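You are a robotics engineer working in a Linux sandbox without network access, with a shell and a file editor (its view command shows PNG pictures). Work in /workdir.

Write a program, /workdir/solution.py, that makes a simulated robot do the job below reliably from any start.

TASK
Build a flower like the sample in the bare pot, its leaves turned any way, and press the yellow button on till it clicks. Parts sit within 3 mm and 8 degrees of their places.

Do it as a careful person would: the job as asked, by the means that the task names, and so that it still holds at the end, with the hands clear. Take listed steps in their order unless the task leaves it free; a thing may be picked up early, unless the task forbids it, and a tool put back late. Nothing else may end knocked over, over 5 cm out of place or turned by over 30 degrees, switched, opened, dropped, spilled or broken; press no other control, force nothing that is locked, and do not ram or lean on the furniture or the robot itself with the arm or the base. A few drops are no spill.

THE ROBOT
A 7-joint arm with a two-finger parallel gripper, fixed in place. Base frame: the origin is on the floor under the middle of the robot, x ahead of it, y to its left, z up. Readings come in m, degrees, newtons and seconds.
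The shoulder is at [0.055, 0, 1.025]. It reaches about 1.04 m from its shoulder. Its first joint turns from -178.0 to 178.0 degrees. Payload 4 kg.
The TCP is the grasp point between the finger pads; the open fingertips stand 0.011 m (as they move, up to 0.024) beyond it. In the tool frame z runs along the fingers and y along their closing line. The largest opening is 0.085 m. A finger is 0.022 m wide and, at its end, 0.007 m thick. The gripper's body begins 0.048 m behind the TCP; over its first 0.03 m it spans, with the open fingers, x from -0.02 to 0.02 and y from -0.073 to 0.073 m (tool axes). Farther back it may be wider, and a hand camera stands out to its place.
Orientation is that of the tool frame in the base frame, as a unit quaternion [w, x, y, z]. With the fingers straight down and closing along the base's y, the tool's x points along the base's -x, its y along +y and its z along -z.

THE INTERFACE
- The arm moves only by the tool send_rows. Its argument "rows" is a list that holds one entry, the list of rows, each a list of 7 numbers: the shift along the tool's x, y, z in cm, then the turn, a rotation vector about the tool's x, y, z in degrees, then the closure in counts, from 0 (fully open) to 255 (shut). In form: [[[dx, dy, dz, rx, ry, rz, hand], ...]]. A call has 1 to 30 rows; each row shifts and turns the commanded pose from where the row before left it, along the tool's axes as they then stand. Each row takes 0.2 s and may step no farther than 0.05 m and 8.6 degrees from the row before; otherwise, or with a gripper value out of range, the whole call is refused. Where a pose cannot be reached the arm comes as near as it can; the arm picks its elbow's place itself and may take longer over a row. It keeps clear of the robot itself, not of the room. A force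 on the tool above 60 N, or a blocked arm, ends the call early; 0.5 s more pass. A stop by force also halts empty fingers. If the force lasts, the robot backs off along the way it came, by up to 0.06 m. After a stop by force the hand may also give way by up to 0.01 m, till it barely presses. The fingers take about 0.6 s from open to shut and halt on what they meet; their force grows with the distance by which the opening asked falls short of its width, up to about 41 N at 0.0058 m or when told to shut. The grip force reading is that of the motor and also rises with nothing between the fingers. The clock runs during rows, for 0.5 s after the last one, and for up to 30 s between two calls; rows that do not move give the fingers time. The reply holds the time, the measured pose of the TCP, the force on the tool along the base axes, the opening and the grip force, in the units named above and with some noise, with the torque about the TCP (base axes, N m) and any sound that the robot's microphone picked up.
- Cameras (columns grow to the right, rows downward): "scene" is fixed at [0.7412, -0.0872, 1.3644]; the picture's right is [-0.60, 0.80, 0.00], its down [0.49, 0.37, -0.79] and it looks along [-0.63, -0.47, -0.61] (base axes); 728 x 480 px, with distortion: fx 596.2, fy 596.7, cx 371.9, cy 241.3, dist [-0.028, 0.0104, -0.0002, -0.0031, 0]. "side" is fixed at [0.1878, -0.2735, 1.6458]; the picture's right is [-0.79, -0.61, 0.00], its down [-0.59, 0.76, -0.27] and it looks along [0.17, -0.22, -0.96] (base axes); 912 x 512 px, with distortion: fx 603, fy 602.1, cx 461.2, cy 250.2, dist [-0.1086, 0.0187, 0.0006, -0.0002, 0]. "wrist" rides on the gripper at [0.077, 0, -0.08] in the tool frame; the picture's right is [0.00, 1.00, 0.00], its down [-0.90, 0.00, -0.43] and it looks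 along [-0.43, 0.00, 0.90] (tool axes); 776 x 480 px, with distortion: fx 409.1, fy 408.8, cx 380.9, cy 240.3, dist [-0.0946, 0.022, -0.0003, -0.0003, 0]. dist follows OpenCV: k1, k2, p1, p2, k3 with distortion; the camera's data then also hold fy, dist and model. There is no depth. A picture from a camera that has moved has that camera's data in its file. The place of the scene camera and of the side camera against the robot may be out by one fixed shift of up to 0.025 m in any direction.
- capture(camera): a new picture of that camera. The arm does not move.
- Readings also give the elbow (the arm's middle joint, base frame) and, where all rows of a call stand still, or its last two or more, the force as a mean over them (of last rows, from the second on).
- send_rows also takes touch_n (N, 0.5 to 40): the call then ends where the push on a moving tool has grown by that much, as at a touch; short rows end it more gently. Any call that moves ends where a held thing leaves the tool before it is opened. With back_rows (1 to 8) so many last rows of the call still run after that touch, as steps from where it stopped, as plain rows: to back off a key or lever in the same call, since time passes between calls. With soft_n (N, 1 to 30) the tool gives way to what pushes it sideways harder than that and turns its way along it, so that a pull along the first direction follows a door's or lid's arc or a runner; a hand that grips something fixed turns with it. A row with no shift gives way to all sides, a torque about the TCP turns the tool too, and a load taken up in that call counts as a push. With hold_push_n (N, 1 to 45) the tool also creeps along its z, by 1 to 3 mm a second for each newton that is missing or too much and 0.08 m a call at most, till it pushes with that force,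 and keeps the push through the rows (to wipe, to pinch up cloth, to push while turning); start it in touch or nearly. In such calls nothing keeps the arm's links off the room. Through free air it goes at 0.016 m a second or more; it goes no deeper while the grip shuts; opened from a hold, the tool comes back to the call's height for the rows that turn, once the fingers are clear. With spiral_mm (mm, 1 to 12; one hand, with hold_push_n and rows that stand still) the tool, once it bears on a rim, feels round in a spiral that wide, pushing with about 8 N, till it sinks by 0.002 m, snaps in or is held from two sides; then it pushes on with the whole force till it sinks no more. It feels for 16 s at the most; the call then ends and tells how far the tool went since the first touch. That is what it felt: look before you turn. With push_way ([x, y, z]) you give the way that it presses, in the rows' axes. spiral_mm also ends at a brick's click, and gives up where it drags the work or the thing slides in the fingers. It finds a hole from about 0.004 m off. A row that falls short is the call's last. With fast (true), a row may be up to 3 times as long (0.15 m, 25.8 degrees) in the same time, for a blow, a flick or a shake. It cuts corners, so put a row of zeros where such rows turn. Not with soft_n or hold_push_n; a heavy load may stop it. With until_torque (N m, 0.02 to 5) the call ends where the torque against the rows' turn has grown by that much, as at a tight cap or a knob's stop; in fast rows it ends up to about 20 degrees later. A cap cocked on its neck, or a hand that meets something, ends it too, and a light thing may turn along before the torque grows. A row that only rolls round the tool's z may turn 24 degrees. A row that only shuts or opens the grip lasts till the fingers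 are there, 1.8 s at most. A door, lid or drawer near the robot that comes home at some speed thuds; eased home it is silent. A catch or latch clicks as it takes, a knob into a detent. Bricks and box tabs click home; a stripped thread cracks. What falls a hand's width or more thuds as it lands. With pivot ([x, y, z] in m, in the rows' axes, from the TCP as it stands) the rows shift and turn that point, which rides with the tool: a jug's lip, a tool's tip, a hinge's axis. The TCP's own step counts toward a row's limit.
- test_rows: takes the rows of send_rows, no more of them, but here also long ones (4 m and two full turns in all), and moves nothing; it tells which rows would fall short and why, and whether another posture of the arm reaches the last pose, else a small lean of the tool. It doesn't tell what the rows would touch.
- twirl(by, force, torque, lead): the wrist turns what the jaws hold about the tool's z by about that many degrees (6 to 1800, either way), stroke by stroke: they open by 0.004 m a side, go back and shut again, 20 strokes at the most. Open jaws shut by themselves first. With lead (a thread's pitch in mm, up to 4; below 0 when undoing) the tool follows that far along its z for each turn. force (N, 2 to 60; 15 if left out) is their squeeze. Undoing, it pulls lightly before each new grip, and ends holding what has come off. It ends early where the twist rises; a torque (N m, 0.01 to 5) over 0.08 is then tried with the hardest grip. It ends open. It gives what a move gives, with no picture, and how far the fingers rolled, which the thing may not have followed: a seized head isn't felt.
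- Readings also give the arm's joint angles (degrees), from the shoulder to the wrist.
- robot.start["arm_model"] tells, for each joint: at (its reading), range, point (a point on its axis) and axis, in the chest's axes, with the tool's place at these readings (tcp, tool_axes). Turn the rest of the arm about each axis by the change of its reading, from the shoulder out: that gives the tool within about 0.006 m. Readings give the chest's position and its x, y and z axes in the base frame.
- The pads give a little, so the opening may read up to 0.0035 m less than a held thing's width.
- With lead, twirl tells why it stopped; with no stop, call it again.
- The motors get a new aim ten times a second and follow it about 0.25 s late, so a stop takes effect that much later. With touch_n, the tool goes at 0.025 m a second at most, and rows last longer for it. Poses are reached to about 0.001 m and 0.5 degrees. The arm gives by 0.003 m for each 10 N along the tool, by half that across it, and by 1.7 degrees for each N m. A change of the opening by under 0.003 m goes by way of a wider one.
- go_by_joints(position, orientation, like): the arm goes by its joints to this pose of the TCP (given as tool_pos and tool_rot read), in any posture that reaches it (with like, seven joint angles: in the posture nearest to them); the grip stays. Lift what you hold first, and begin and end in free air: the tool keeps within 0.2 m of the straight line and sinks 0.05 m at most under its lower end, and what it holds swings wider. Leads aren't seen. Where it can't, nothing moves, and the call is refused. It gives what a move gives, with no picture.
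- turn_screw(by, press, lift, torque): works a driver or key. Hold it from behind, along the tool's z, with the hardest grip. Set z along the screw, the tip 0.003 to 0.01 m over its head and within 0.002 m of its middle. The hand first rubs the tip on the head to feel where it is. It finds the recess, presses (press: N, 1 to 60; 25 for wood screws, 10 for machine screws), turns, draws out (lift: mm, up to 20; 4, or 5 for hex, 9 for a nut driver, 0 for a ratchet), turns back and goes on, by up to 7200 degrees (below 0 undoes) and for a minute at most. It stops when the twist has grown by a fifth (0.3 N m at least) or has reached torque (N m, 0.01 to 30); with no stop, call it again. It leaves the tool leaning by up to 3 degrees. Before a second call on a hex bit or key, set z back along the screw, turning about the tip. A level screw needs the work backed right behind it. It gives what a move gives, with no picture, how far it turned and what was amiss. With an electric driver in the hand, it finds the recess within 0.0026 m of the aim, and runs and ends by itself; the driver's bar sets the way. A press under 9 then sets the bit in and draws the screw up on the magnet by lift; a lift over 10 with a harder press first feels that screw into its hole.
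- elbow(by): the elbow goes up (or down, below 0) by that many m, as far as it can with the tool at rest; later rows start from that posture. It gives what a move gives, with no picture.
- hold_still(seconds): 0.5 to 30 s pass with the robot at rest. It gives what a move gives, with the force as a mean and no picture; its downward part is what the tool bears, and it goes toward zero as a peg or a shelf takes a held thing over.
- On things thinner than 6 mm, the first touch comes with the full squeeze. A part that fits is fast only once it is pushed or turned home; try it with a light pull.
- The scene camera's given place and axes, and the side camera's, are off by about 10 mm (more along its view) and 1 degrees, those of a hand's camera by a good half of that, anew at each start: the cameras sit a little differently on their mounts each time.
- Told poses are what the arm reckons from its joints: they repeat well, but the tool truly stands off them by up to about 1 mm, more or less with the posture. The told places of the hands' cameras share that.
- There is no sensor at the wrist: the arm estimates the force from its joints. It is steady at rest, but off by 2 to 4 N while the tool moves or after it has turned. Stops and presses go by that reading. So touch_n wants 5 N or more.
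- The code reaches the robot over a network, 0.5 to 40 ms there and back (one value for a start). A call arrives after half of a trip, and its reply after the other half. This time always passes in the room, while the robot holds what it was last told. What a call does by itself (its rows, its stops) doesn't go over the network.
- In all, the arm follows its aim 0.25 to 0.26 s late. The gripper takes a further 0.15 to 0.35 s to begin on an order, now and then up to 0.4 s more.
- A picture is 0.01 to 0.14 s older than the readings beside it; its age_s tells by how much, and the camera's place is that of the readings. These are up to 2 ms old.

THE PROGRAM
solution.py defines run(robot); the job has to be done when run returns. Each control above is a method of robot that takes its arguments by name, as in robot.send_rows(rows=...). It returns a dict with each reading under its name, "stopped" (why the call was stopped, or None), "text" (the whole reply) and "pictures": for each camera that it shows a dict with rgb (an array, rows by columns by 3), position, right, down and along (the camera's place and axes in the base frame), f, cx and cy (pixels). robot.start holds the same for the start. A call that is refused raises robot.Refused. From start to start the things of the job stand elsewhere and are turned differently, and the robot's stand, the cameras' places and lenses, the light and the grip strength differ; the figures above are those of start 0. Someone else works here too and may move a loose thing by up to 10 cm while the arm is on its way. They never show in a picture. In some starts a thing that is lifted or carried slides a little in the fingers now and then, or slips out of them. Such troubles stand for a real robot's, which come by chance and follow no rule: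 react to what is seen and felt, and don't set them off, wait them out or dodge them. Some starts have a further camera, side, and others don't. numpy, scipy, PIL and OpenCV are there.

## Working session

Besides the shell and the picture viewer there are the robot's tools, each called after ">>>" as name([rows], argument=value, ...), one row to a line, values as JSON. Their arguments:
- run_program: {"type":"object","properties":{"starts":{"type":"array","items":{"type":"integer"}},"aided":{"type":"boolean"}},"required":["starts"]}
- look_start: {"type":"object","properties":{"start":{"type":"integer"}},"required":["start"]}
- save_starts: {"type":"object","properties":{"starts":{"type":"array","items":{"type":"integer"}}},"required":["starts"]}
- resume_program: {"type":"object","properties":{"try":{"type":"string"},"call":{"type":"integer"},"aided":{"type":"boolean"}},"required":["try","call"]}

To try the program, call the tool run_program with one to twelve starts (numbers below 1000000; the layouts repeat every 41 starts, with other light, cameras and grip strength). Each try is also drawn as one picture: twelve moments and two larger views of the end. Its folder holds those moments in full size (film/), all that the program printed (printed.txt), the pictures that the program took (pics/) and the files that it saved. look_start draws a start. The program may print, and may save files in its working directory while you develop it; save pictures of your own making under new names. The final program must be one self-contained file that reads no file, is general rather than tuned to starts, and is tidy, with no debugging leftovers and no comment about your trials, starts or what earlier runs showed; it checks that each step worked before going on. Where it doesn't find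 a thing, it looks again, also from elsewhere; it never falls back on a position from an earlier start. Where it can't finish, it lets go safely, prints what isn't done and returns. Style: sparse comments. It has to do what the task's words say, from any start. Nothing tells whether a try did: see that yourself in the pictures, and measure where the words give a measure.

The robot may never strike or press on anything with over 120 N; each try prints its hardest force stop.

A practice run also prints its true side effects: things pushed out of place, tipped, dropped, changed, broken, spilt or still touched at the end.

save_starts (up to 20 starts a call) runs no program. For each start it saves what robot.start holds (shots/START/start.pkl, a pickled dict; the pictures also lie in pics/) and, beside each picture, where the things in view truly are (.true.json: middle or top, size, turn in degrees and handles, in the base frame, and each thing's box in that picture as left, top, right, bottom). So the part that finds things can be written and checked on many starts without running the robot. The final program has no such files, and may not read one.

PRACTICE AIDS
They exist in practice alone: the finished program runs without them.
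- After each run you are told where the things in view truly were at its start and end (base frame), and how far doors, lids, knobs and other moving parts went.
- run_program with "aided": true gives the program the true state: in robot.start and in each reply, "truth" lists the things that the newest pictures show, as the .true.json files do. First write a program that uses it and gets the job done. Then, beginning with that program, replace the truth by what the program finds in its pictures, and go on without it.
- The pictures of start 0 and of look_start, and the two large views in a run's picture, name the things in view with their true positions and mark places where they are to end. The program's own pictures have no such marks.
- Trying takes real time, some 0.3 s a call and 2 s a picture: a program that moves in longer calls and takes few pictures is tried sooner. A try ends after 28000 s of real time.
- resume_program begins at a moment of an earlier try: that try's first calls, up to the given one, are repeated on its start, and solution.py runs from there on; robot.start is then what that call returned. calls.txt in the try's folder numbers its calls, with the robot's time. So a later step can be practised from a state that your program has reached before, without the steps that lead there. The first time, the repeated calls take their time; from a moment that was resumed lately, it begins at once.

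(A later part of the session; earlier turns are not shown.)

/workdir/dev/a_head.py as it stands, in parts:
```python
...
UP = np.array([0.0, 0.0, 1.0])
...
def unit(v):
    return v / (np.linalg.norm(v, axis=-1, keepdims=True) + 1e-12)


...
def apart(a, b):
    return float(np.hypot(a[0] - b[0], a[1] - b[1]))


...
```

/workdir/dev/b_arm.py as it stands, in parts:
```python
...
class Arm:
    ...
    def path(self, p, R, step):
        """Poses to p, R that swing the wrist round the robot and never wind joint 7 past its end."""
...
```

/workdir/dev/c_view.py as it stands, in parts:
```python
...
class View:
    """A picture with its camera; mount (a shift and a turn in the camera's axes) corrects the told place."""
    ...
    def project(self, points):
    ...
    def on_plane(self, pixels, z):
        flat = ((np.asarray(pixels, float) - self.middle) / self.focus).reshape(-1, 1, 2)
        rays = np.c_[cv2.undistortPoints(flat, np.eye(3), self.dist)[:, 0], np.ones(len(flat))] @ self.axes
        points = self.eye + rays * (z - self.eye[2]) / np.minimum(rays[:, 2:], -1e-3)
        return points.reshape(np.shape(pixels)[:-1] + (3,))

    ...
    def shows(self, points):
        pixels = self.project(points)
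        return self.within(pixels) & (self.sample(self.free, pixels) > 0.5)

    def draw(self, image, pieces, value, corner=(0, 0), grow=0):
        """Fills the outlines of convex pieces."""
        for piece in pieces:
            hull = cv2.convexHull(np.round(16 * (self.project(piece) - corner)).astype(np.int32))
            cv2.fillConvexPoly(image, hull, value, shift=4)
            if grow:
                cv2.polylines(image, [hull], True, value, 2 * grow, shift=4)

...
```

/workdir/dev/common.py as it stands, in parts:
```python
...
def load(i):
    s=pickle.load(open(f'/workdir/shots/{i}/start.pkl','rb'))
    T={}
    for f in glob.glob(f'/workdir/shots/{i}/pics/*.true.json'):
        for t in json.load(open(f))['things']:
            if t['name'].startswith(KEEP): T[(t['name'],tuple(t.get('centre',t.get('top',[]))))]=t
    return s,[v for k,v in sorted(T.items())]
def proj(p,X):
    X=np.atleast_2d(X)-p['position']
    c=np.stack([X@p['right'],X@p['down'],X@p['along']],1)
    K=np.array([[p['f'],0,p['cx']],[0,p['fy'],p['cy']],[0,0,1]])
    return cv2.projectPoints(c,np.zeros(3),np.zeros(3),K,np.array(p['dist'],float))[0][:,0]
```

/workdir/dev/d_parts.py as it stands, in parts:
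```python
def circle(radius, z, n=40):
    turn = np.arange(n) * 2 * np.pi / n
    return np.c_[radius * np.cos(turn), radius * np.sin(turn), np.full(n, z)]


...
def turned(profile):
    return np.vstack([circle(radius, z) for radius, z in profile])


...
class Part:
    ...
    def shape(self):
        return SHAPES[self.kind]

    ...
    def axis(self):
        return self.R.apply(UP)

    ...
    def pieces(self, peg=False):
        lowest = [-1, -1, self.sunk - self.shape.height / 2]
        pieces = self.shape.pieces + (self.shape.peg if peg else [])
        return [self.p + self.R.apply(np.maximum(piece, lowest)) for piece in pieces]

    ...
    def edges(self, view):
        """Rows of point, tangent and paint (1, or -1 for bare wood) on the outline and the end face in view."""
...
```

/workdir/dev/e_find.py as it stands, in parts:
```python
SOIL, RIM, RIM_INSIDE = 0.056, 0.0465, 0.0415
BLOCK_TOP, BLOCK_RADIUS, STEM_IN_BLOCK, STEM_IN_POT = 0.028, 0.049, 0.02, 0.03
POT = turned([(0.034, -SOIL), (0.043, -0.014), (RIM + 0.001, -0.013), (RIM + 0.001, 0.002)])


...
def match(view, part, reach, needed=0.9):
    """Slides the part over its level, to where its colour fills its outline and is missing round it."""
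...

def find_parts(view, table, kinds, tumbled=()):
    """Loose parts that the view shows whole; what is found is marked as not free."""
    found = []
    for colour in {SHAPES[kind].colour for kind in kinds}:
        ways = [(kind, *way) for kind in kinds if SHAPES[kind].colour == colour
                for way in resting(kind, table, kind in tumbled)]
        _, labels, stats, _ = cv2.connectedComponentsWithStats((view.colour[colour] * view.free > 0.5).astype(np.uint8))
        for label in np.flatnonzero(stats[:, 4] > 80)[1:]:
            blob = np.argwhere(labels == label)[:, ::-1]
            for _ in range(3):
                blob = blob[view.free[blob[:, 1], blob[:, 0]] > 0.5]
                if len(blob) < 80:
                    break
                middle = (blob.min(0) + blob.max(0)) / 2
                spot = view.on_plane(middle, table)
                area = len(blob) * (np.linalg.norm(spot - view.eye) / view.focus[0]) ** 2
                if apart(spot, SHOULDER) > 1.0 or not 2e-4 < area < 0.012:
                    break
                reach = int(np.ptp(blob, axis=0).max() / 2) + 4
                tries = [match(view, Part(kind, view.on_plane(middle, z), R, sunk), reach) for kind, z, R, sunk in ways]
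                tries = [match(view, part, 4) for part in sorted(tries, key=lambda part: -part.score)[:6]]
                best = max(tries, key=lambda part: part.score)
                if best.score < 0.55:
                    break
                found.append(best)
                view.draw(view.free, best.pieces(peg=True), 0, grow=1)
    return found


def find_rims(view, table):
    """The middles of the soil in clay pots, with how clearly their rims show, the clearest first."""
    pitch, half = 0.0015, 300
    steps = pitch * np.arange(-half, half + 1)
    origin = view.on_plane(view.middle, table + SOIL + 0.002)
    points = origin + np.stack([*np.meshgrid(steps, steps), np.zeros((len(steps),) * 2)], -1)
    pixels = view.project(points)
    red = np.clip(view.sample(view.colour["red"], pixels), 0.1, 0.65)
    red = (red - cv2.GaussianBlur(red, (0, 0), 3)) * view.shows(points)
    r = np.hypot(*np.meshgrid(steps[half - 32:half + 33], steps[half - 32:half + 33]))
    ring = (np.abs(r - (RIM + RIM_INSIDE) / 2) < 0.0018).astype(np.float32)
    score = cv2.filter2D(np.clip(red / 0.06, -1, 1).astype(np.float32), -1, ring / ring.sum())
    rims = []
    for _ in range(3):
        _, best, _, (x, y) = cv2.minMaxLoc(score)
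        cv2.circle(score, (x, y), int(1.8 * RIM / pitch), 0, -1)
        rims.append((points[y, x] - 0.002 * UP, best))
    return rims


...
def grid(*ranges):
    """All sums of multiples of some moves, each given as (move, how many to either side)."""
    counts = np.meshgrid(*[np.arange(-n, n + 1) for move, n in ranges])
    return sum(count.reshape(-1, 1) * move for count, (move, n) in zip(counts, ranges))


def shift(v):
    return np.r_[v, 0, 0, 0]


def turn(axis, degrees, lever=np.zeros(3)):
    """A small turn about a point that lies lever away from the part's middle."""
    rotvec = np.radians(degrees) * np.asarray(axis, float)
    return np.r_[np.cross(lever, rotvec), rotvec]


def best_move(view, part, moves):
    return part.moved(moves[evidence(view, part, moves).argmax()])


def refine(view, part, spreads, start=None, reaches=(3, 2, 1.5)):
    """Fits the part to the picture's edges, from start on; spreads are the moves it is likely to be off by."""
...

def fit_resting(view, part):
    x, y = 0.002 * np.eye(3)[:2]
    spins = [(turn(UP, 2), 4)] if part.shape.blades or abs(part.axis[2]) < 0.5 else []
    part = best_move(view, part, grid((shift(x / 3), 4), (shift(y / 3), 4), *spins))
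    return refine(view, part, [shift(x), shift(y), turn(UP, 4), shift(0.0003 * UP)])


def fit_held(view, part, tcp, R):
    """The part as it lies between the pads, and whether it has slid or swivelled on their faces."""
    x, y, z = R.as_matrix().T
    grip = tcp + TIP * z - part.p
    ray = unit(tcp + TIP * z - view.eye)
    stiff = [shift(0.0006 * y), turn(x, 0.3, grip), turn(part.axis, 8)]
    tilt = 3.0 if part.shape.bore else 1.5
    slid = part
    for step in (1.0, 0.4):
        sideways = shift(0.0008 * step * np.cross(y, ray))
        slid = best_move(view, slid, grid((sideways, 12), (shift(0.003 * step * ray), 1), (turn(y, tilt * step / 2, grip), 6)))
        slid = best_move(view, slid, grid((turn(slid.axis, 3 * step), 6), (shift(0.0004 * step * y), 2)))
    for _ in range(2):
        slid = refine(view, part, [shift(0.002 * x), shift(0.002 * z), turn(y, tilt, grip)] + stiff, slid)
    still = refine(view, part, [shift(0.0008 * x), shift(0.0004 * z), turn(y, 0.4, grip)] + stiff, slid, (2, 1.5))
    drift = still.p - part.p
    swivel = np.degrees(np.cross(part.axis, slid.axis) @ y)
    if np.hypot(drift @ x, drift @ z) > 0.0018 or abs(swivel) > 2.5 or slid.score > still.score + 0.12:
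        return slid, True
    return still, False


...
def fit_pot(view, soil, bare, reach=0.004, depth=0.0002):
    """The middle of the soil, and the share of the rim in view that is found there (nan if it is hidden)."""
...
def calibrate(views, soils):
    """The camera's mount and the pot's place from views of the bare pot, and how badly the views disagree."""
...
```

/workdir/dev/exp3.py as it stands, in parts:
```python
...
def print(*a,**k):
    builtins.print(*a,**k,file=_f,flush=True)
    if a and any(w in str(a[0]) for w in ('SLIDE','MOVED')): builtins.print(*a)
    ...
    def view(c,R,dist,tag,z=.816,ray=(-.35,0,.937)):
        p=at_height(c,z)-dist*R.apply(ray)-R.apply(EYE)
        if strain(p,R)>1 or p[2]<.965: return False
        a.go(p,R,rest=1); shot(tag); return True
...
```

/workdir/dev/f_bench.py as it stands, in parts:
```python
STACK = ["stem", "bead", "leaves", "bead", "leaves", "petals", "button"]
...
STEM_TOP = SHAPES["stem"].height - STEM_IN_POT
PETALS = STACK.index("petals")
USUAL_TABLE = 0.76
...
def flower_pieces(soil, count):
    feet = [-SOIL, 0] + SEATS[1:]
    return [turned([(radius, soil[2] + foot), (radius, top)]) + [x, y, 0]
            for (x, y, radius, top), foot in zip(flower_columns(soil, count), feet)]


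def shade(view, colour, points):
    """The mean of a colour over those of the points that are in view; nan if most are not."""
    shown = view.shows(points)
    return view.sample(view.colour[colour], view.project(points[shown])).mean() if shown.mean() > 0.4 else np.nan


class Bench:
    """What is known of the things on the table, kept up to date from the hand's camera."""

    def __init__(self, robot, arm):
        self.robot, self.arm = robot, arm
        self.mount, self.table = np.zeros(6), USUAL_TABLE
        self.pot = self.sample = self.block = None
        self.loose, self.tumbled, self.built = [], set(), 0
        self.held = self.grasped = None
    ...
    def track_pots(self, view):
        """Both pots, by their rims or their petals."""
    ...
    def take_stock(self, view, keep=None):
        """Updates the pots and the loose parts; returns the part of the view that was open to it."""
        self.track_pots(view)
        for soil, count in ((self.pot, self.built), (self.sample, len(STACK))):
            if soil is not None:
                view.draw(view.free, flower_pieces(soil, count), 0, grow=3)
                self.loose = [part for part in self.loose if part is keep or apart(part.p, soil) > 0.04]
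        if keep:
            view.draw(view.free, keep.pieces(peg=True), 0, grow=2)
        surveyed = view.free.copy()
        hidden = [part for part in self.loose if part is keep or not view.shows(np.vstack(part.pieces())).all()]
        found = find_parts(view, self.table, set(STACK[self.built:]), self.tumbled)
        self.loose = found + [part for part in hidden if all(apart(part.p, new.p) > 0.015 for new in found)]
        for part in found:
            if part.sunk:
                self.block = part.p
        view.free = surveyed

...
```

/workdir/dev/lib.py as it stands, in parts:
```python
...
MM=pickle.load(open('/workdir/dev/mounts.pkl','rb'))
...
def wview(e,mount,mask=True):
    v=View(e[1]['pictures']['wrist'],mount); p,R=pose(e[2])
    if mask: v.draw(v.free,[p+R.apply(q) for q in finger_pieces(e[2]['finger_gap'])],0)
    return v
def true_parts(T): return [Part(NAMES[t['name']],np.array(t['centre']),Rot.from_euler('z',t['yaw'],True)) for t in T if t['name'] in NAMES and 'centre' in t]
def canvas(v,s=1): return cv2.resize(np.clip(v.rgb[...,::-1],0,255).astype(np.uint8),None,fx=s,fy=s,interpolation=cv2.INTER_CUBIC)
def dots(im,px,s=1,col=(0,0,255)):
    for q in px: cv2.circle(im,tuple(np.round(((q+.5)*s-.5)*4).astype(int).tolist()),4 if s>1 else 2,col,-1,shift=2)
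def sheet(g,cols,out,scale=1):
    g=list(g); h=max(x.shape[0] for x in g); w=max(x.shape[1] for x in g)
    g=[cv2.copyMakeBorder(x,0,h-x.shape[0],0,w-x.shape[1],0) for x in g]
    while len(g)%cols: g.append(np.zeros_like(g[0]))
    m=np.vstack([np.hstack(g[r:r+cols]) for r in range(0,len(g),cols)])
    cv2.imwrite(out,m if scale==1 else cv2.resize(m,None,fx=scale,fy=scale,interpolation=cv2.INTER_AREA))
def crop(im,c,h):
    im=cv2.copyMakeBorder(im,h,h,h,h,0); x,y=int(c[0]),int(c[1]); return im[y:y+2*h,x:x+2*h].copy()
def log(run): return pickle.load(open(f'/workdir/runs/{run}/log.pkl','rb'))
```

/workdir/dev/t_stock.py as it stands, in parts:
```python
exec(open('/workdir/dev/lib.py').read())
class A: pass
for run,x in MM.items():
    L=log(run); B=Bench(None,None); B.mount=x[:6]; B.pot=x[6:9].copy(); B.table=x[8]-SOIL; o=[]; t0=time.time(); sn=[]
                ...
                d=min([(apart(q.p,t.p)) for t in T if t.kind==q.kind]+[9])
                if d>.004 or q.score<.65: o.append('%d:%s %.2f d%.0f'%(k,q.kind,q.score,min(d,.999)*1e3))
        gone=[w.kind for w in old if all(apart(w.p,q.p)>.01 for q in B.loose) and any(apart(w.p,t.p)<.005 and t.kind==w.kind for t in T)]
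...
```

View /workdir/start0/pics/000_scene.png

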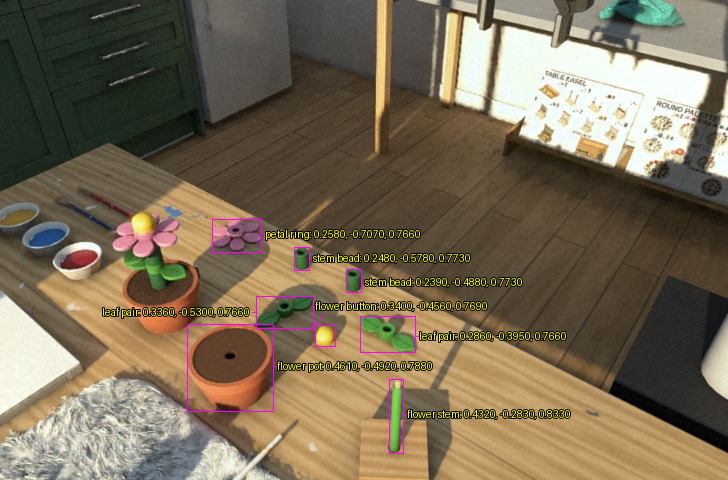

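```bash
cd /workdir && cat > dev/t_feat.py <<'EOF'
exec(open('/workdir/dev/lib.py').read())
rows=[]; G=[]
runs=list(MM.items())[int(sys.argv[1])::2]
for run,x in runs:
    L=log(run); B=Bench(None,None); B.mount=x[:6]; B.pot=x[6:9].copy(); B.table=x[8]-SOIL
    W=[]
    for k,e in enumerate(L[1:],1):
        if 'wrist' not in e[1]['pictures']: continue
        if e[0]=='after': B.built+=1
        if e[0] not in('survey','cal','above','pre','after') or B.built==7: continue
        v=wview(e,x[:6]); T=true_parts(e[1]['truth'])
        B.track_pots(v)
        for soil, count in ((B.pot, B.built), (B.sample, len(STACK))):
            if soil is not None: v.draw(v.free, flower_pieces(soil, count), 0, grow=3)
        free=v.free.copy()
        found=find_parts(v,B.table,set(STACK[B.built:]))
        v.free=free
        for q in found:
            f=fit_resting(v,q)
            d=min([(apart(f.p,t.p)) for t in T if t.kind==q.kind]+[9])
            d0=min([(apart(q.p,t.p)) for t in T if t.kind==q.kind]+[9])
            ray=q.p-v.eye; ob=np.degrees(np.arccos(-unit(ray)[2]))
            # share of a wider neighbourhood that is free
            px=v.project(q.p+circle(q.shape.span+.008,0)); wide=v.shows(q.p+circle(q.shape.span+.008,0)).mean()
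            rows.append((run,k,e[0],q.kind,q.score,f.score,d0,d,np.linalg.norm(ray),ob,wide))
            if d>.006:
                im=canvas(v); dots(im,v.project(f.edges(v)[:,:3])); c=crop(im,v.project(q.p),70); cv2.putText(c,'%s %.2f %.2f'%(q.kind[:4],q.score,f.score),(2,12),0,.42,(255,255,255)); G.append(c)
pickle.dump((rows,G),open(f'/tmp/feat{sys.argv[1]}.pkl','wb'))
EOF
(OMP_NUM_THREADS=1 python dev/t_feat.py 0 & OMP_NUM_THREADS=1 python dev/t_feat.py 1; wait); cat > /tmp/s.py <<'EOF'
exec(open('/workdir/dev/lib.py').read())
R=[];G=[]
for i in (0,1):
    r,g=pickle.load(open(f'/tmp/feat{i}.pkl','rb')); R+=r; G+=g
for kind in SHAPES:
    t=np.array([r[4:] for r in R if r[3]==kind and r[7]<=.006])
    print(kind,len(t),'match',np.round(np.percentile(t[:,0],[0,5,50]),2),'fit',np.round(np.percentile(t[:,1],[0,5,20,50]),2),'d',np.round(1e3*np.percentile(t[:,3],[50,95]),1))
    print('   F:',' | '.join('%.2f %.2f d%.0f r%.2f o%.0f w%.1f'%(r[4],r[5],min(r[7],.999)*1e3,r[8],r[9],r[10]) for r in R if r[3]==kind and r[7]>.006))
sheet(G,10,'/workdir/view/false.png')
EOF
python /tmp/s.py
```

```text
stem 65 match [0.56 0.58 0.74] fit [0.7  0.75 0.84 0.98] d [0.7 2.5]
   F: 0.56 0.57 d18 r0.30 o53 w1.0 | 0.63 0.96 d10 r0.43 o41 w1.0 | 0.62 0.94 d12 r0.43 o41 w1.0 | 0.58 0.49 d22 r0.26 o33 w1.0 | 0.59 0.61 d16 r0.30 o53 w1.0 | 0.63 0.80 d9 r0.28 o25 w1.0 | 0.62 0.81 d14 r0.43 o41 w1.0 | 0.59 0.51 d17 r0.27 o36 w1.0
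bead 218 match [0.57 0.66 0.8 ] fit [0.77 0.85 0.89 0.92] d [1.4 3.2]
   F: 0.73 0.50 d260 r0.40 o19 w1.0 | 0.55 0.40 d266 r0.34 o36 w1.0 | 0.55 0.41 d58 r0.47 o34 w0.9 | 0.62 0.46 d167 r0.45 o30 w0.9 | 0.67 0.38 d95 r0.30 o33 w1.0 | 0.80 0.42 d51 r0.32 o18 w1.0 | 0.70 0.37 d58 r0.16 o2 w1.0 | 0.57 0.62 d80 r0.16 o10 w1.0 | 0.58 0.41 d108 r0.34 o20 w0.9 | 0.60 0.43 d62 r0.47 o35 w0.9 | 0.58 0.54 d81 r0.42 o50 w0.8 | 0.89 0.90 d7 r0.16 o17 w1.0 | 0.70 0.36 d74 r0.29 o9 w1.0 | 0.60 0.98 d77 r0.28 o5 w1.0 | 0.70 0.37 d72 r0.14 o18 w1.0 | 0.80 0.44 d137 r0.13 o18 w1.0 | 0.64 0.42 d157 r0.15 o34 w1.0 | 0.74 0.41 d140 r0.26 o24 w1.0 | 0.61 0.44 d98 r0.44 o29 w1.0 | 0.64 0.56 d130 r0.52 o42 w1.0 | 0.68 0.41 d95 r0.29 o33 w0.9 | 0.61 0.42 d167 r0.45 o31 w0.9 | 0.75 0.49 d95 r0.33 o21 w1.0 | 0.73 0.46 d95 r0.30 o23 w0.8 | 0.78 0.44 d164 r0.31 o16 w1.0 | 0.75 0.35 d165 r0.30 o6 w1.0 | 0.82 0.45 d166 r0.14 o13 w1.0 | 0.73 0.41 d163 r0.16 o29 w1.0 | 0.74 0.39 d140 r0.27 o25 w1.0 | 0.62 0.44 d153 r0.38 o34 w1.0 | 0.60 0.35 d130 r0.29 o29 w1.0 | 0.76 0.40 d143 r0.30 o19 w1.0 | 0.76 0.35 d90 r0.29 o10 w1.0 | 0.78 0.45 d89 r0.13 o19 w1.0 | 0.64 0.43 d132 r0.15 o34 w1.0 | 0.64 0.65 d6 r0.51 o62 w1.0 | 0.72 0.54 d131 r0.38 o42 w1.0
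leaves 212 match [0.6  0.72 0.86] fit [0.61 0.92 0.95 0.99] d [1.4 3.1]
   F: 0.56 0.86 d568 r0.84 o72 w1.0 | 0.61 0.86 d637 r0.78 o71 w1.0 | 0.57 0.86 d571 r0.85 o73 w1.0
petals 75 match [0.57 0.7  0.77] fit [0.79 0.84 0.89 0.93] d [1.2 3.8]
   F: 
button 129 match [0.55 0.71 0.96] fit [0.6  0.83 1.04 1.07] d [1.3 3.1]
   F: 0.64 0.95 d491 r0.71 o70 w1.0 | 0.55 0.89 d750 r0.77 o71 w1.0 | 0.71 0.98 d755 r0.77 o71 w1.0 | 0.68 0.95 d491 r0.70 o70 w1.0 | 0.62 0.91 d750 r0.77 o71 w1.0 | 0.60 0.76 d156 r0.49 o39 w1.0 | 0.62 1.02 d834 r1.00 o76 w1.0 | 0.66 0.94 d670 r0.74 o70 w1.0 | 0.55 0.70 d653 r0.73 o70 w1.0 | 0.63 0.95 d758 r0.77 o71 w1.0 | 0.60 0.92 d841 r1.01 o76 w1.0 | 0.68 0.89 d557 r0.81 o72 w1.0 | 0.56 0.83 d882 r0.95 o75 w1.0 | 0.62 0.83 d667 r0.75 o71 w1.0 | 0.56 0.69 d653 r0.73 o70 w1.0
```

View /workdir/view/false.png

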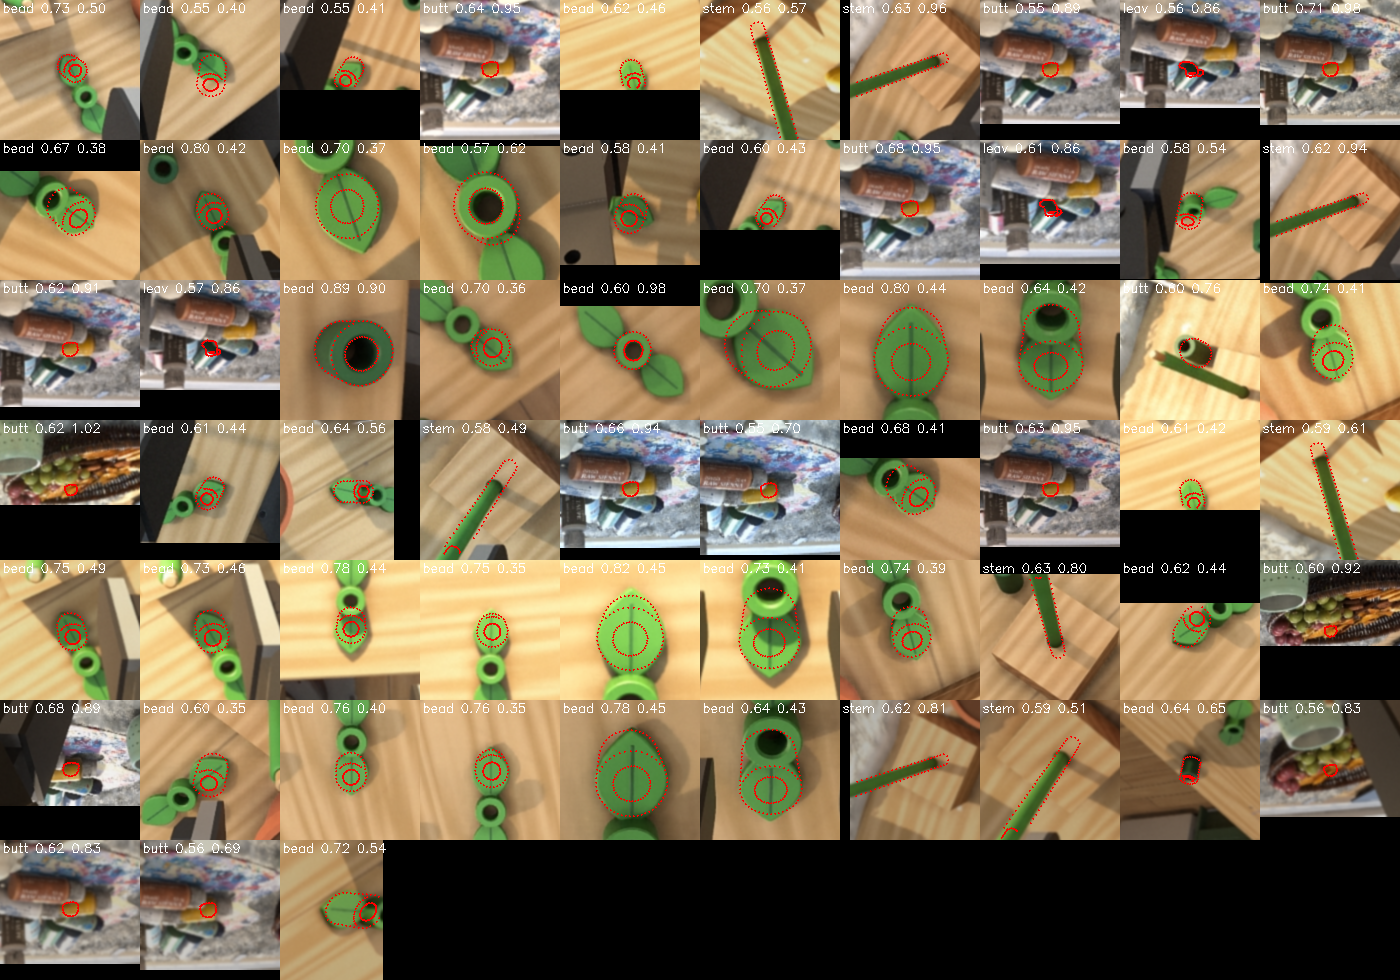

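```bash
cd /workdir && python - <<'EOF'
import re
s=open('dev/e_find.py').read()
s=s.replace('''POT = turned([(0.034, -SOIL), (0.043, -0.014), (RIM + 0.001, -0.013), (RIM + 0.001, 0.002)])
''','')
a=s.index('def find_parts'); b=s.index('def find_rims')
s=s[:a]+'''def find_parts(view, table, kinds, tumbled=()):
    """The parts that rest in clear view; each is then marked as not free."""
    found = []
    for colour in {SHAPES[kind].colour for kind in kinds}:
        _, labels, stats, _ = cv2.connectedComponentsWithStats((view.colour[colour] * view.free > 0.5).astype(np.uint8))
        for label in 1 + np.flatnonzero(stats[1:, 4] > 80):
            blob = np.argwhere(labels == label)[:, ::-1]
            while len(blob) > 80:
                part = explain(view, blob, table, [kind for kind in kinds if SHAPES[kind].colour == colour], tumbled)
                if part is None:
                    break
                found.append(part)
                view.draw(view.free, part.pieces(peg=True), 0, grow=1)
                left = view.free[blob[:, 1], blob[:, 0]] > 0.5
                blob = blob[left & ~left.all()]
    return found


def explain(view, blob, table, kinds, tumbled):
    """The first of the kinds that fits a blob of its colour."""
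    middle = (blob.min(0) + blob.max(0)) / 2
    ray = view.on_plane(middle, table) - view.eye
    area = len(blob) * (np.linalg.norm(ray) / view.focus[0]) ** 2
    if unit(ray)[2] > -STEEP or not 2e-4 < area < 0.012:
        return None
    reach = int(np.ptp(blob, axis=0).max() / 2) + 4
    for kind in kinds:
        needed = 0.65 if SHAPES[kind].blades else 0.9
        tries = [match(view, Part(kind, view.on_plane(middle, z), R, sunk), reach, needed)
                 for z, R, sunk in resting(kind, table, kind in tumbled)]
        tries = [match(view, part, 4, needed) for part in sorted(tries, key=lambda part: -part.score)[:4]]
        fits = [fit_resting(view, part) for part in tries if part.score > max(0.52, tries[0].score - 0.08)]
        best = max(fits, key=lambda part: part.score, default=None)
        if best and best.score > 0.68:
            return best
    return None


'''+s[b:]
s=s.replace('''STEM_IN_BLOCK, STEM_IN_POT = 0.028, 0.049, 0.02, 0.03
''','''STEM_IN_BLOCK, STEM_IN_POT = 0.028, 0.049, 0.02, 0.03
STEEP = np.cos(np.radians(55))
''')
a=s.index('def fit_resting'); b=s.index('def fit_held')
s=s[:a]+'''def fit_resting(view, part):
    x = 0.002 * unit((part.p - view.eye) * [1, 1, 0] + [1e-6, 0, 0])
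    y = np.cross(UP, x)
    spins = [(turn(UP, 2), 4)] if part.shape.blades or abs(part.axis[2]) < 0.5 else []
    for _ in range(2 if part.sunk else 1):
        part = best_move(view, part, grid((shift(x / 3), 24 if part.sunk else 4), (shift(y / 3), 4), *spins))
    return refine(view, part, [shift(x), shift(y), turn(UP, 4), shift(0.0003 * UP)])


'''+s[b:]
open('dev/e_find.py','w').write(s)
s=open('dev/f_bench.py').read()
a=s.index('        hidden = [part for'); b=s.index('        for part in found:\n            if part.sunk')
s=s[:a]+'''        stay = [part for part in self.loose if part is keep or not is_missing(view, part)]
        found = find_parts(view, self.table, KINDS, self.tumbled)
        self.loose = found + [part for part in stay if all(apart(part.p, new.p) > 0.015 for new in found)]
'''+s[b:]
s=s.replace('''PETALS = STACK''','''KINDS = ["leaves", "stem", "bead", "petals", "button"]
PETALS = STACK''')
s=s.replace('''class Bench:''','''def is_missing(view, part):
    body = part.p + part.R.apply(np.vstack([circle(0.7 * part.shape.radius, z * part.shape.height) for z in (-0.2, 0.2)]))
    return shade(view, part.shape.colour, body) < 0.25


class Bench:''')
s=s.replace('''"""Updates the pots and the loose parts; returns the part of the view that was open to it."""''','''"""Updates the pots and the loose parts, but for the one to keep."""''')
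open('dev/f_bench.py','w').write(s)
s=open('dev/t_stock.py').read()
s=s.replace("for run,x in MM.items():","for run,x in list(MM.items())[int(sys.argv[1])::2]:").replace("d>.004 or q.score<.65","d>.006")
open('dev/t_stock.py','w').write(s)
EOF
export OMP_NUM_THREADS=1; (python dev/t_stock.py 0 > /tmp/o0 2>&1 & python dev/t_stock.py 1 >/tmp/o1 2>&1; wait); cat /tmp/o0 /tmp/o1 | grep -v '^    ' | cut -c1-600
```

```text
011_start8 23s 3:leaves 0.78 d296; 3:GONE ['bead']; [7 parts, sample [0.849 0.033]]; [7 parts, sample [0.85  0.032]]; 18:stem 0.73 d142; 18:GONE ['bead']
012_start17 8s [5 parts, sample [ 0.328 -0.446]]; [6 parts, sample [ 0.327 -0.446]]
012_start3 9s [5 parts, sample [ 0.893 -0.035]]; [6 parts, sample [ 0.893 -0.033]]
012_start9 7s 2:stem 0.92 d276; 2:GONE ['bead']; [7 parts, sample [ 0.508 -0.475]]; [7 parts, sample [ 0.507 -0.478]]
013_start46 15s 2:stem 0.86 d286; 2:GONE ['bead']; [6 parts, sample [ 0.458 -0.468]]; [7 parts, sample [ 0.459 -0.47 ]]
013_start58 20s 3:POT 4; [5 parts, sample [ 0.327 -0.439]]; [6 parts, sample [ 0.327 -0.443]]; 50:POT 3; 51:POT 3; 57:POT 3
013_start9 19s 2:stem 0.90 d276; 2:GONE ['bead']; [7 parts, sample [ 0.508 -0.476]]; [7 parts, sample [ 0.508 -0.477]]; 19:bead 0.90 d7
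012_start10 5s 2:button 0.77 d156; [5 parts, sample None]; 6:GONE ['button']; 8:GONE ['bead']; [5 parts, sample None]
012_start19 8s [6 parts, sample [ 0.505 -0.605]]; [6 parts, sample [ 0.504 -0.607]]
012_start5 8s 2:stem 0.90 d288; 2:GONE ['bead']; [5 parts, sample [ 0.457 -0.468]]; [7 parts, sample [ 0.457 -0.469]]
013_start3 23s [5 parts, sample [ 0.893 -0.035]]; [6 parts, sample [ 0.893 -0.033]]; 10:GONE ['button']; 18:stem 0.91 d103; 18:GONE ['bead']
013_start51 11s [5 parts, sample None]; [6 parts, sample None]; 10:stem 0.68 d74; 10:GONE ['bead']
013_start60 16s [6 parts, sample [ 0.505 -0.605]]; 4:stem 1.06 d10; 4:GONE ['stem']; [6 parts, sample [ 0.503 -0.607]]
```

```bash
cd /workdir && python - <<'EOF'
s=open('dev/e_find.py').read()
a=s.index('def explain'); b=s.index('def find_rims')
s=s[:a]+'''def explain(view, blob, table, kinds, tumbled):
    """The part that best accounts for a blob of its colour."""
    middle = (blob.min(0) + blob.max(0)) / 2
    ray = view.on_plane(middle, table) - view.eye
    area = len(blob) * (np.linalg.norm(ray) / view.focus[0]) ** 2
    if unit(ray)[2] > -STEEP or not 2e-4 < area < 0.012:
        return None
    reach = int(np.ptp(blob, axis=0).max() / 2) + 4
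    best, most = None, 0.0
    for kind in kinds:
        needed = 0.65 if SHAPES[kind].blades else 0.9
        tries = [match(view, Part(kind, view.on_plane(middle, z), R, sunk), reach, needed)
                 for z, R, sunk in resting(kind, table, kind in tumbled)]
        tries = [match(view, part, 4, needed) for part in sorted(tries, key=lambda part: -part.score)[:3]]
        for rough in [part for part in tries if part.score > 0.52]:
            part, cover = fit_resting(view, rough), np.zeros_like(view.free)
            view.draw(cover, part.pieces(), 1)
            merit = rough.score + part.score + cover[blob[:, 1], blob[:, 0]].mean()
            if part.score > 0.68 and merit > most:
                best, most = part, merit
    return best


'''+s[b:]
open('dev/e_find.py','w').write(s)
s=open('dev/f_bench.py').read()
s=s.replace('''KINDS = ["leaves", "stem", "bead", "petals", "button"]
''','').replace("KINDS","set(STACK[self.built:])")
open('dev/f_bench.py','w').write(s)
EOF
export OMP_NUM_THREADS=1; (python dev/t_stock.py 0 > /tmp/o0 2>&1 & python dev/t_stock.py 1 >/tmp/o1 2>&1; wait); cat /tmp/o0 /tmp/o1 | grep -v '^    ' | cut -c1-600
cat > /tmp/c.py <<'EOF'
exec(open('/workdir/dev/lib.py').read())
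for run,x in MM.items():
    L=log(run); V=[wview(e,np.zeros(6)) for e in L if e[0]=='cal']
    c0=np.array([t for t in L[4][1]['truth'] if t['name']=='flower pot'][0]['centre']); c0[2]=.816
    S=[];Q=[]
    for v in V:
        rims=[(s,q) for s,q in find_rims(v,.76) if apart(s,c0)<.03]
        s,q=fit_pot(v,rims[0][0],True,depth=.01); S.append(s); Q.append(q)
    m,p,rms=calibrate(V,S)
    print(run,len(V),np.round((m-x[:6])[:3]*1e3,1),np.round(np.degrees((m-x[:6])[3:]),2),np.round((p-c0)*1e3,1),round(rms,2),np.round(Q,2))
EOF
python /tmp/c.py
```

```text
011_start8 21s [7 parts, sample [0.849 0.033]]; [7 parts, sample [0.85  0.032]]
012_start17 8s [5 parts, sample [ 0.328 -0.446]]; [6 parts, sample [ 0.327 -0.446]]
012_start3 7s [5 parts, sample [ 0.893 -0.035]]; [6 parts, sample [ 0.893 -0.033]]
012_start9 7s [7 parts, sample [ 0.508 -0.475]]; [7 parts, sample [ 0.507 -0.478]]
013_start46 16s [7 parts, sample [ 0.458 -0.468]]; [7 parts, sample [ 0.459 -0.47 ]]
013_start58 22s 3:POT 4; [5 parts, sample [ 0.327 -0.439]]; [6 parts, sample [ 0.327 -0.443]]; 50:POT 3; 51:POT 3; 57:POT 3
013_start9 21s [7 parts, sample [ 0.508 -0.476]]; [7 parts, sample [ 0.508 -0.477]]; 19:bead 0.90 d7
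012_start10 6s 2:button 0.77 d156; [5 parts, sample None]; 6:GONE ['button']; 8:GONE ['bead']; [5 parts, sample None]
012_start19 7s [6 parts, sample [ 0.505 -0.605]]; [6 parts, sample [ 0.504 -0.607]]
012_start5 8s [6 parts, sample [ 0.457 -0.468]]; [7 parts, sample [ 0.457 -0.469]]
013_start3 20s [5 parts, sample [ 0.893 -0.035]]; [6 parts, sample [ 0.893 -0.033]]; 10:GONE ['button']
013_start51 11s [5 parts, sample None]; [6 parts, sample None]
013_start60 19s [6 parts, sample [ 0.505 -0.605]]; 4:stem 1.06 d10; 4:GONE ['stem']; [6 parts, sample [ 0.503 -0.607]]
011_start8 6 [ 0.  -0.1  0.1] [-0.01 -0.01 -0.01] [-0.2  0.1  0.4] 0.64 [0.93 0.95 0.9  0.93 0.96 0.95]
012_start10 6 [ 0.1  0.3 -0.2] [ 0.05 -0.03 -0.01] [-0.1  0.2  0.5] 0.51 [0.88 0.96 0.83 0.91 0.92 0.96]
012_start17 6 [-0.2  0.1 -0. ] [0.03 0.04 0.01] [-0.3 -0.9 -0.1] 0.47 [0.88 0.88 0.86 0.9  0.96 0.87]
012_start19 6 [-0.1  0.1 -0. ] [ 0.03  0.03 -0.  ] [ 1.4 -0.3 -0.3] 0.53 [0.94 0.97 0.9  0.91 0.99 0.97]
012_start3 6 [ 0.1 -0.1 -0.1] [-0.02 -0.02 -0.03] [-0.5  0.5  0.1] 0.56 [0.76 0.84 0.84 0.82 0.88 0.85]
012_start5 6 [ 0.2 -0.1  0.2] [-0.01 -0.03 -0.04] [-1.9 -0.2  0.4] 0.54 [0.94 0.97 0.88 0.94 1.   0.95]
012_start9 6 [-0.1  0.2 -0. ] [0.03 0.02 0.01] [-0.2 -0.4 -0.4] 0.69 [0.91 0.96 0.92 0.94 0.98 0.97]
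013_start3 6 [ 0.1 -0.2 -0. ] [-0.04 -0.01 -0.02] [-0.5  0.5  0.1] 0.52 [0.8  0.84 0.85 0.83 0.88 0.84]
013_start46 6 [ 0. -0.  0.] [-0.01  0.   -0.02] [-0.3 -0.4  0.1] 0.45 [0.93 0.92 0.84 0.92 0.96 0.94]
013_start51 6 [ 0.  -0.   0.1] [-0.01 -0.    0.02] [ 0.4  0.1 -0.4] 0.37 [0.94 0.98 0.88 0.98 1.   0.95]
013_start58 6 [-0. -0. -0.] [-0.    0.01  0.01] [-0.8  0.1  0.1] 0.57 [0.91 0.97 0.89 0.95 0.93 0.92]
013_start60 6 [-0.  -0.1  0.1] [-0.01  0.01  0.01] [-0.1 -0.   0.9] 0.48 [0.78 0.87 0.87 0.8  0.97 0.85]
013_start9 6 [-0.1 -0.   0.1] [ 0.    0.03 -0.  ] [-0.2 -0.4 -0.4] 0.74 [0.9  0.96 0.92 0.95 0.98 0.96]
```

```bash
cd /workdir && for r in 013_start3 013_start58 013_start9; do echo $r; tail -9 runs/$r/dbg.txt | cut -c1-170; done; for r in 013_start46 013_start51; do echo $r; tail -5 runs/$r/dbg.txt | cut -c1-200; done; grep -h 'ins want' runs/013_start3/dbg.txt | cut -c1-120; cat dev/common.py; python - <<'EOF'
import json
t=json.load(open('/workdir/shots/0/pics/000_scene.true.json'))
print([x for x in (t if isinstance(t,list) else t.get('things',t)) if 'sample' in str(x)])
EOF
```

```text
013_start3
shut [ 0.3 -0.2  0.3] F [-0.4  -0.72  0.  ] gap 0.028  
ins want 0.8920 [0.8 0.1 2.9] F [-1.2  1.5  3.6] gap 0.028  
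     true petal ring [0.761, 0.077, 0.9] 0 [0.894, 0.907]
== pick flower button score 0.036 pitch 20 r 0.56
down [-0.   0.   0.1] F [-0.4  1.  -1.5] gap 0.0403  
shut [0.1 0.  0.3] F [-0.47  0.64 -1.31] gap 0.0255  
ins want 0.9050 [0.3 0.  2.7] F [-0.8  0.1  4.6] gap 0.0255  {'heard': 'snap'}
push [0.5 0.  4.6] F [-1.1 -0.2  4.7] gap 0.0255  
     true flower button [0.76, 0.077, 0.917] 0 [0.908, 0.926]
013_start58
shut [-0.9 -0.7  0.7] F [ 0.03 -1.22  0.04] gap 0.0277  
ins want 0.8920 [-0.2 -0.2  2.5] F [0.  1.2 5.1] gap 0.0277  
     true petal ring [0.469, -0.377, 0.9] 0 [0.894, 0.907]
== pick flower button score 0.032 pitch 20 r 0.45
down [ 0.1 -0.1 -0.5] F [2.  1.  2.1] gap 0.0407  
shut [ 0.1 -0.1 -0.4] F [2.07 1.78 1.15] gap 0.0255  
ins want 0.9050 [-0.1 -0.7  2.7] F [-0.3  1.5  5.3] gap 0.0255  {'heard': 'snap'}
push [ 0.  -1.1  4.5] F [-0.8 -1.2  6.7] gap 0.0255  
     true flower button [0.469, -0.377, 0.917] 0 [0.908, 0.926]
013_start9
shut [-0.3  0.2 -0.1] F [-0.39 -0.59  1.85] gap 0.028  
ins want 0.8920 [ 0.4 -0.7 15.6] F [-0.4  0.1  1.5] gap 0.028 STOP 
     true petal ring [0.442, -0.317, 0.9] 0 [0.894, 0.907]
== pick flower button score 0.04 pitch 0 r 0.52
down [-0.2  0.2 -0.1] F [-0.2 -1.2  1.1] gap 0.04  
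shut [-0.2  0.2  0. ] F [-0.05 -1.23  1.22] gap 0.0255  
ins want 0.9050 [ 0.4 -0.2  2.8] F [ 0.3 -0.3  5.5] gap 0.0255  {'heard': 'snap'}
push [ 0.3 -0.4  4.7] F [-0.1  0.2  8.6] gap 0.0255  
     true flower button [0.44, -0.317, 0.917] 0 [0.908, 0.926]
013_start46
== pick petal ring score 0.038 pitch 10 r 0.64
down [-0.1 -0.3 -0.2] F [-0.1 -0.7  0.7] gap 0.04  
shut [-0.1 -0.3  0.1] F [-0.38 -0.5   0.81] gap 0.0269  
   SLIDE petal ring [ 29.  -9. 183.] 15 0.0 stopped in row 5: the held thing left the tool; the commanded pose is now the measured one
     true petal ring [0.291, -0.661, 0.766] 0 [0.76, 0.773]
013_start51
down [ 0.3 -0.5  0. ] F [-1.   1.8  2. ] gap 0.0403  
shut [ 0.3 -0.5  0.1] F [-1.1   0.51  2.49] gap 0.0206  
   SLIDE leaf pair [-4. -0.  2.] 2 0.0206 None
   SLIDE leaf pair [-92. -64. 164.] 0 0.0 stopped in row 1: the held thing left the tool; the commanded pose is now the measured one
     true leaf pair [0.345, -0.179, 0.766] 0 [0.76, 0.773]
ins want 0.7830 [0.  0.4 3. ] F [-1.7 -0.1  4.2] gap 0.0101  
ins want 0.8140 [-0.3  0.3  2.5] F [-0.7 -0.6  1.9] gap 0.0221  
ins want 0.8431 [ 0.5 -0.6  1.1] F [1.3 2.  1.2] gap 0.0207  
ins want 0.8530 [ 0.  -0.2  2.1] F [-1.9  1.5  5.6] gap 0.0207  
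ins want 0.8790 [ 0.3 -0.6  2.7] F [-0.3  0.5  3. ] gap 0.0207  
ins want 0.8920 [0.8 0.1 2.9] F [-1.2  1.5  3.6] gap 0.028  
ins want 0.9050 [0.3 0.  2.7] F [-0.8  0.1  4.6] gap 0.0255  {'heard': 'snap'}
import pickle,json,glob,numpy as np,cv2
KEEP=('flower','leaf','stem','petal','sample','drying')
def load(i):
    s=pickle.load(open(f'/workdir/shots/{i}/start.pkl','rb'))
    T={}
    for f in glob.glob(f'/workdir/shots/{i}/pics/*.true.json'):
        for t in json.load(open(f))['things']:
            if t['name'].startswith(KEEP): T[(t['name'],tuple(t.get('centre',t.get('top',[]))))]=t
    return s,[v for k,v in sorted(T.items())]
def proj(p,X):
    X=np.atleast_2d(X)-p['position']
    c=np.stack([X@p['right'],X@p['down'],X@p['along']],1)
    K=np.array([[p['f'],0,p['cx']],[0,p['fy'],p['cy']],[0,0,1]])
    return cv2.projectPoints(c,np.zeros(3),np.zeros(3),K,np.array(p['dist'],float))[0][:,0]
[]
```

```bash
cd /workdir && cat > /tmp/m.py <<'EOF'
import sys; sys.path.insert(0,'/workdir/dev')
from common import *
s,T=load(1); print([t for t in T if 'sample' in t['name']])
G=[]
for i in range(41):
    s,T=load(i); t=[t for t in T if 'sample' in t['name']]
    p=s['pictures']['scene']
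    if not t: G.append(np.zeros((200,150,3),np.uint8)); continue
    c=np.array(t[0]['centre']); c[2]=.865
    x,y=proj(p,c)[0]; h=int(.085*p['f']/np.linalg.norm(c-p['position'])); w=int(h*.75)
    im=cv2.copyMakeBorder(p['rgb'][...,::-1],200,200,200,200,0); x=int(x)+200;y=int(y)+200
    g=cv2.resize(im[y-h:y+h,x-w:x+w],(150,200),interpolation=cv2.INTER_CUBIC); cv2.putText(g,str(i),(2,14),0,.5,(255,255,255)); G.append(g)
while len(G)%11: G.append(G[0]*0)
cv2.imwrite('/workdir/view/samples.png',np.vstack([np.hstack(G[r:r+11]) for r in range(0,len(G),11)]))
EOF
python /tmp/m.py
```

```text
[]
```

View /workdir/view/samples.png

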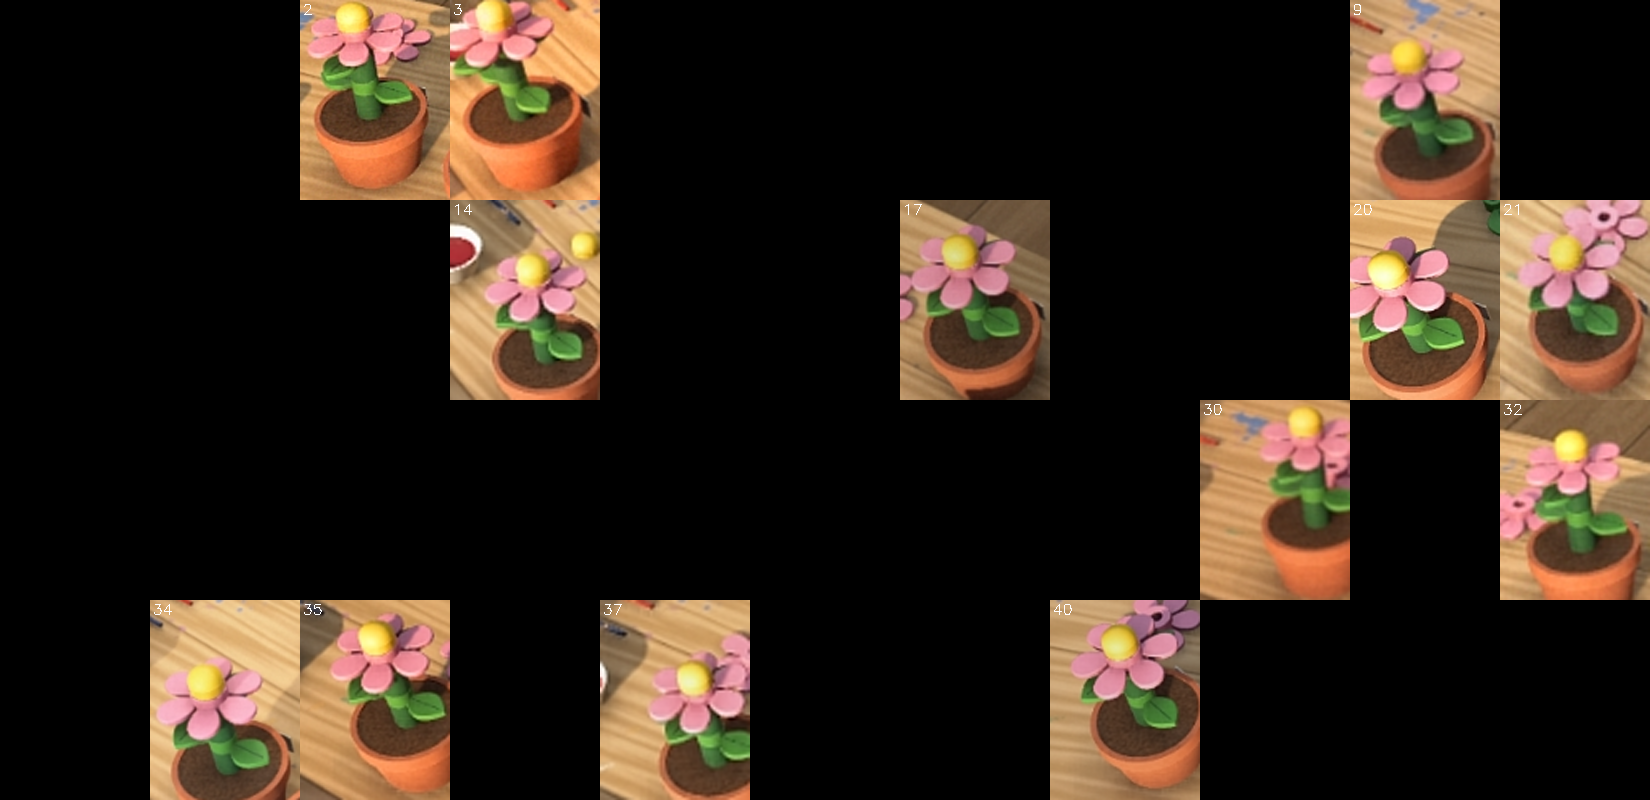

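```bash
cd /workdir && cat > /tmp/m.py <<'EOF'
exec(open('/workdir/dev/lib.py').read())
from common import load
G=[]
for i in range(41):
    s,T=load(i); v=View(s['pictures']['scene']); rims=find_rims(v,.76)
    def pink(c): return np.nan_to_num(shade(v,'pink',c+circle(.022,.082)))
    c=max([r for r,q in rims],key=pink)+.045*UP
    x,y=v.project(c); h=int(.075*v.focus[0]/np.linalg.norm(c-v.eye)); w=int(h*.75)
    im=cv2.copyMakeBorder(s['pictures']['scene']['rgb'][...,::-1],200,200,200,200,0); x=int(x)+200;y=int(y)+200
    g=cv2.resize(im[y-h:y+h,x-w:x+w],(150,200),interpolation=cv2.INTER_CUBIC); cv2.putText(g,str(i),(2,14),0,.5,(255,255,255)); G.append(g)
sheet(G,11,'/workdir/view/samples.png')
EOF
python /tmp/m.py
```

```text
(no output)
```

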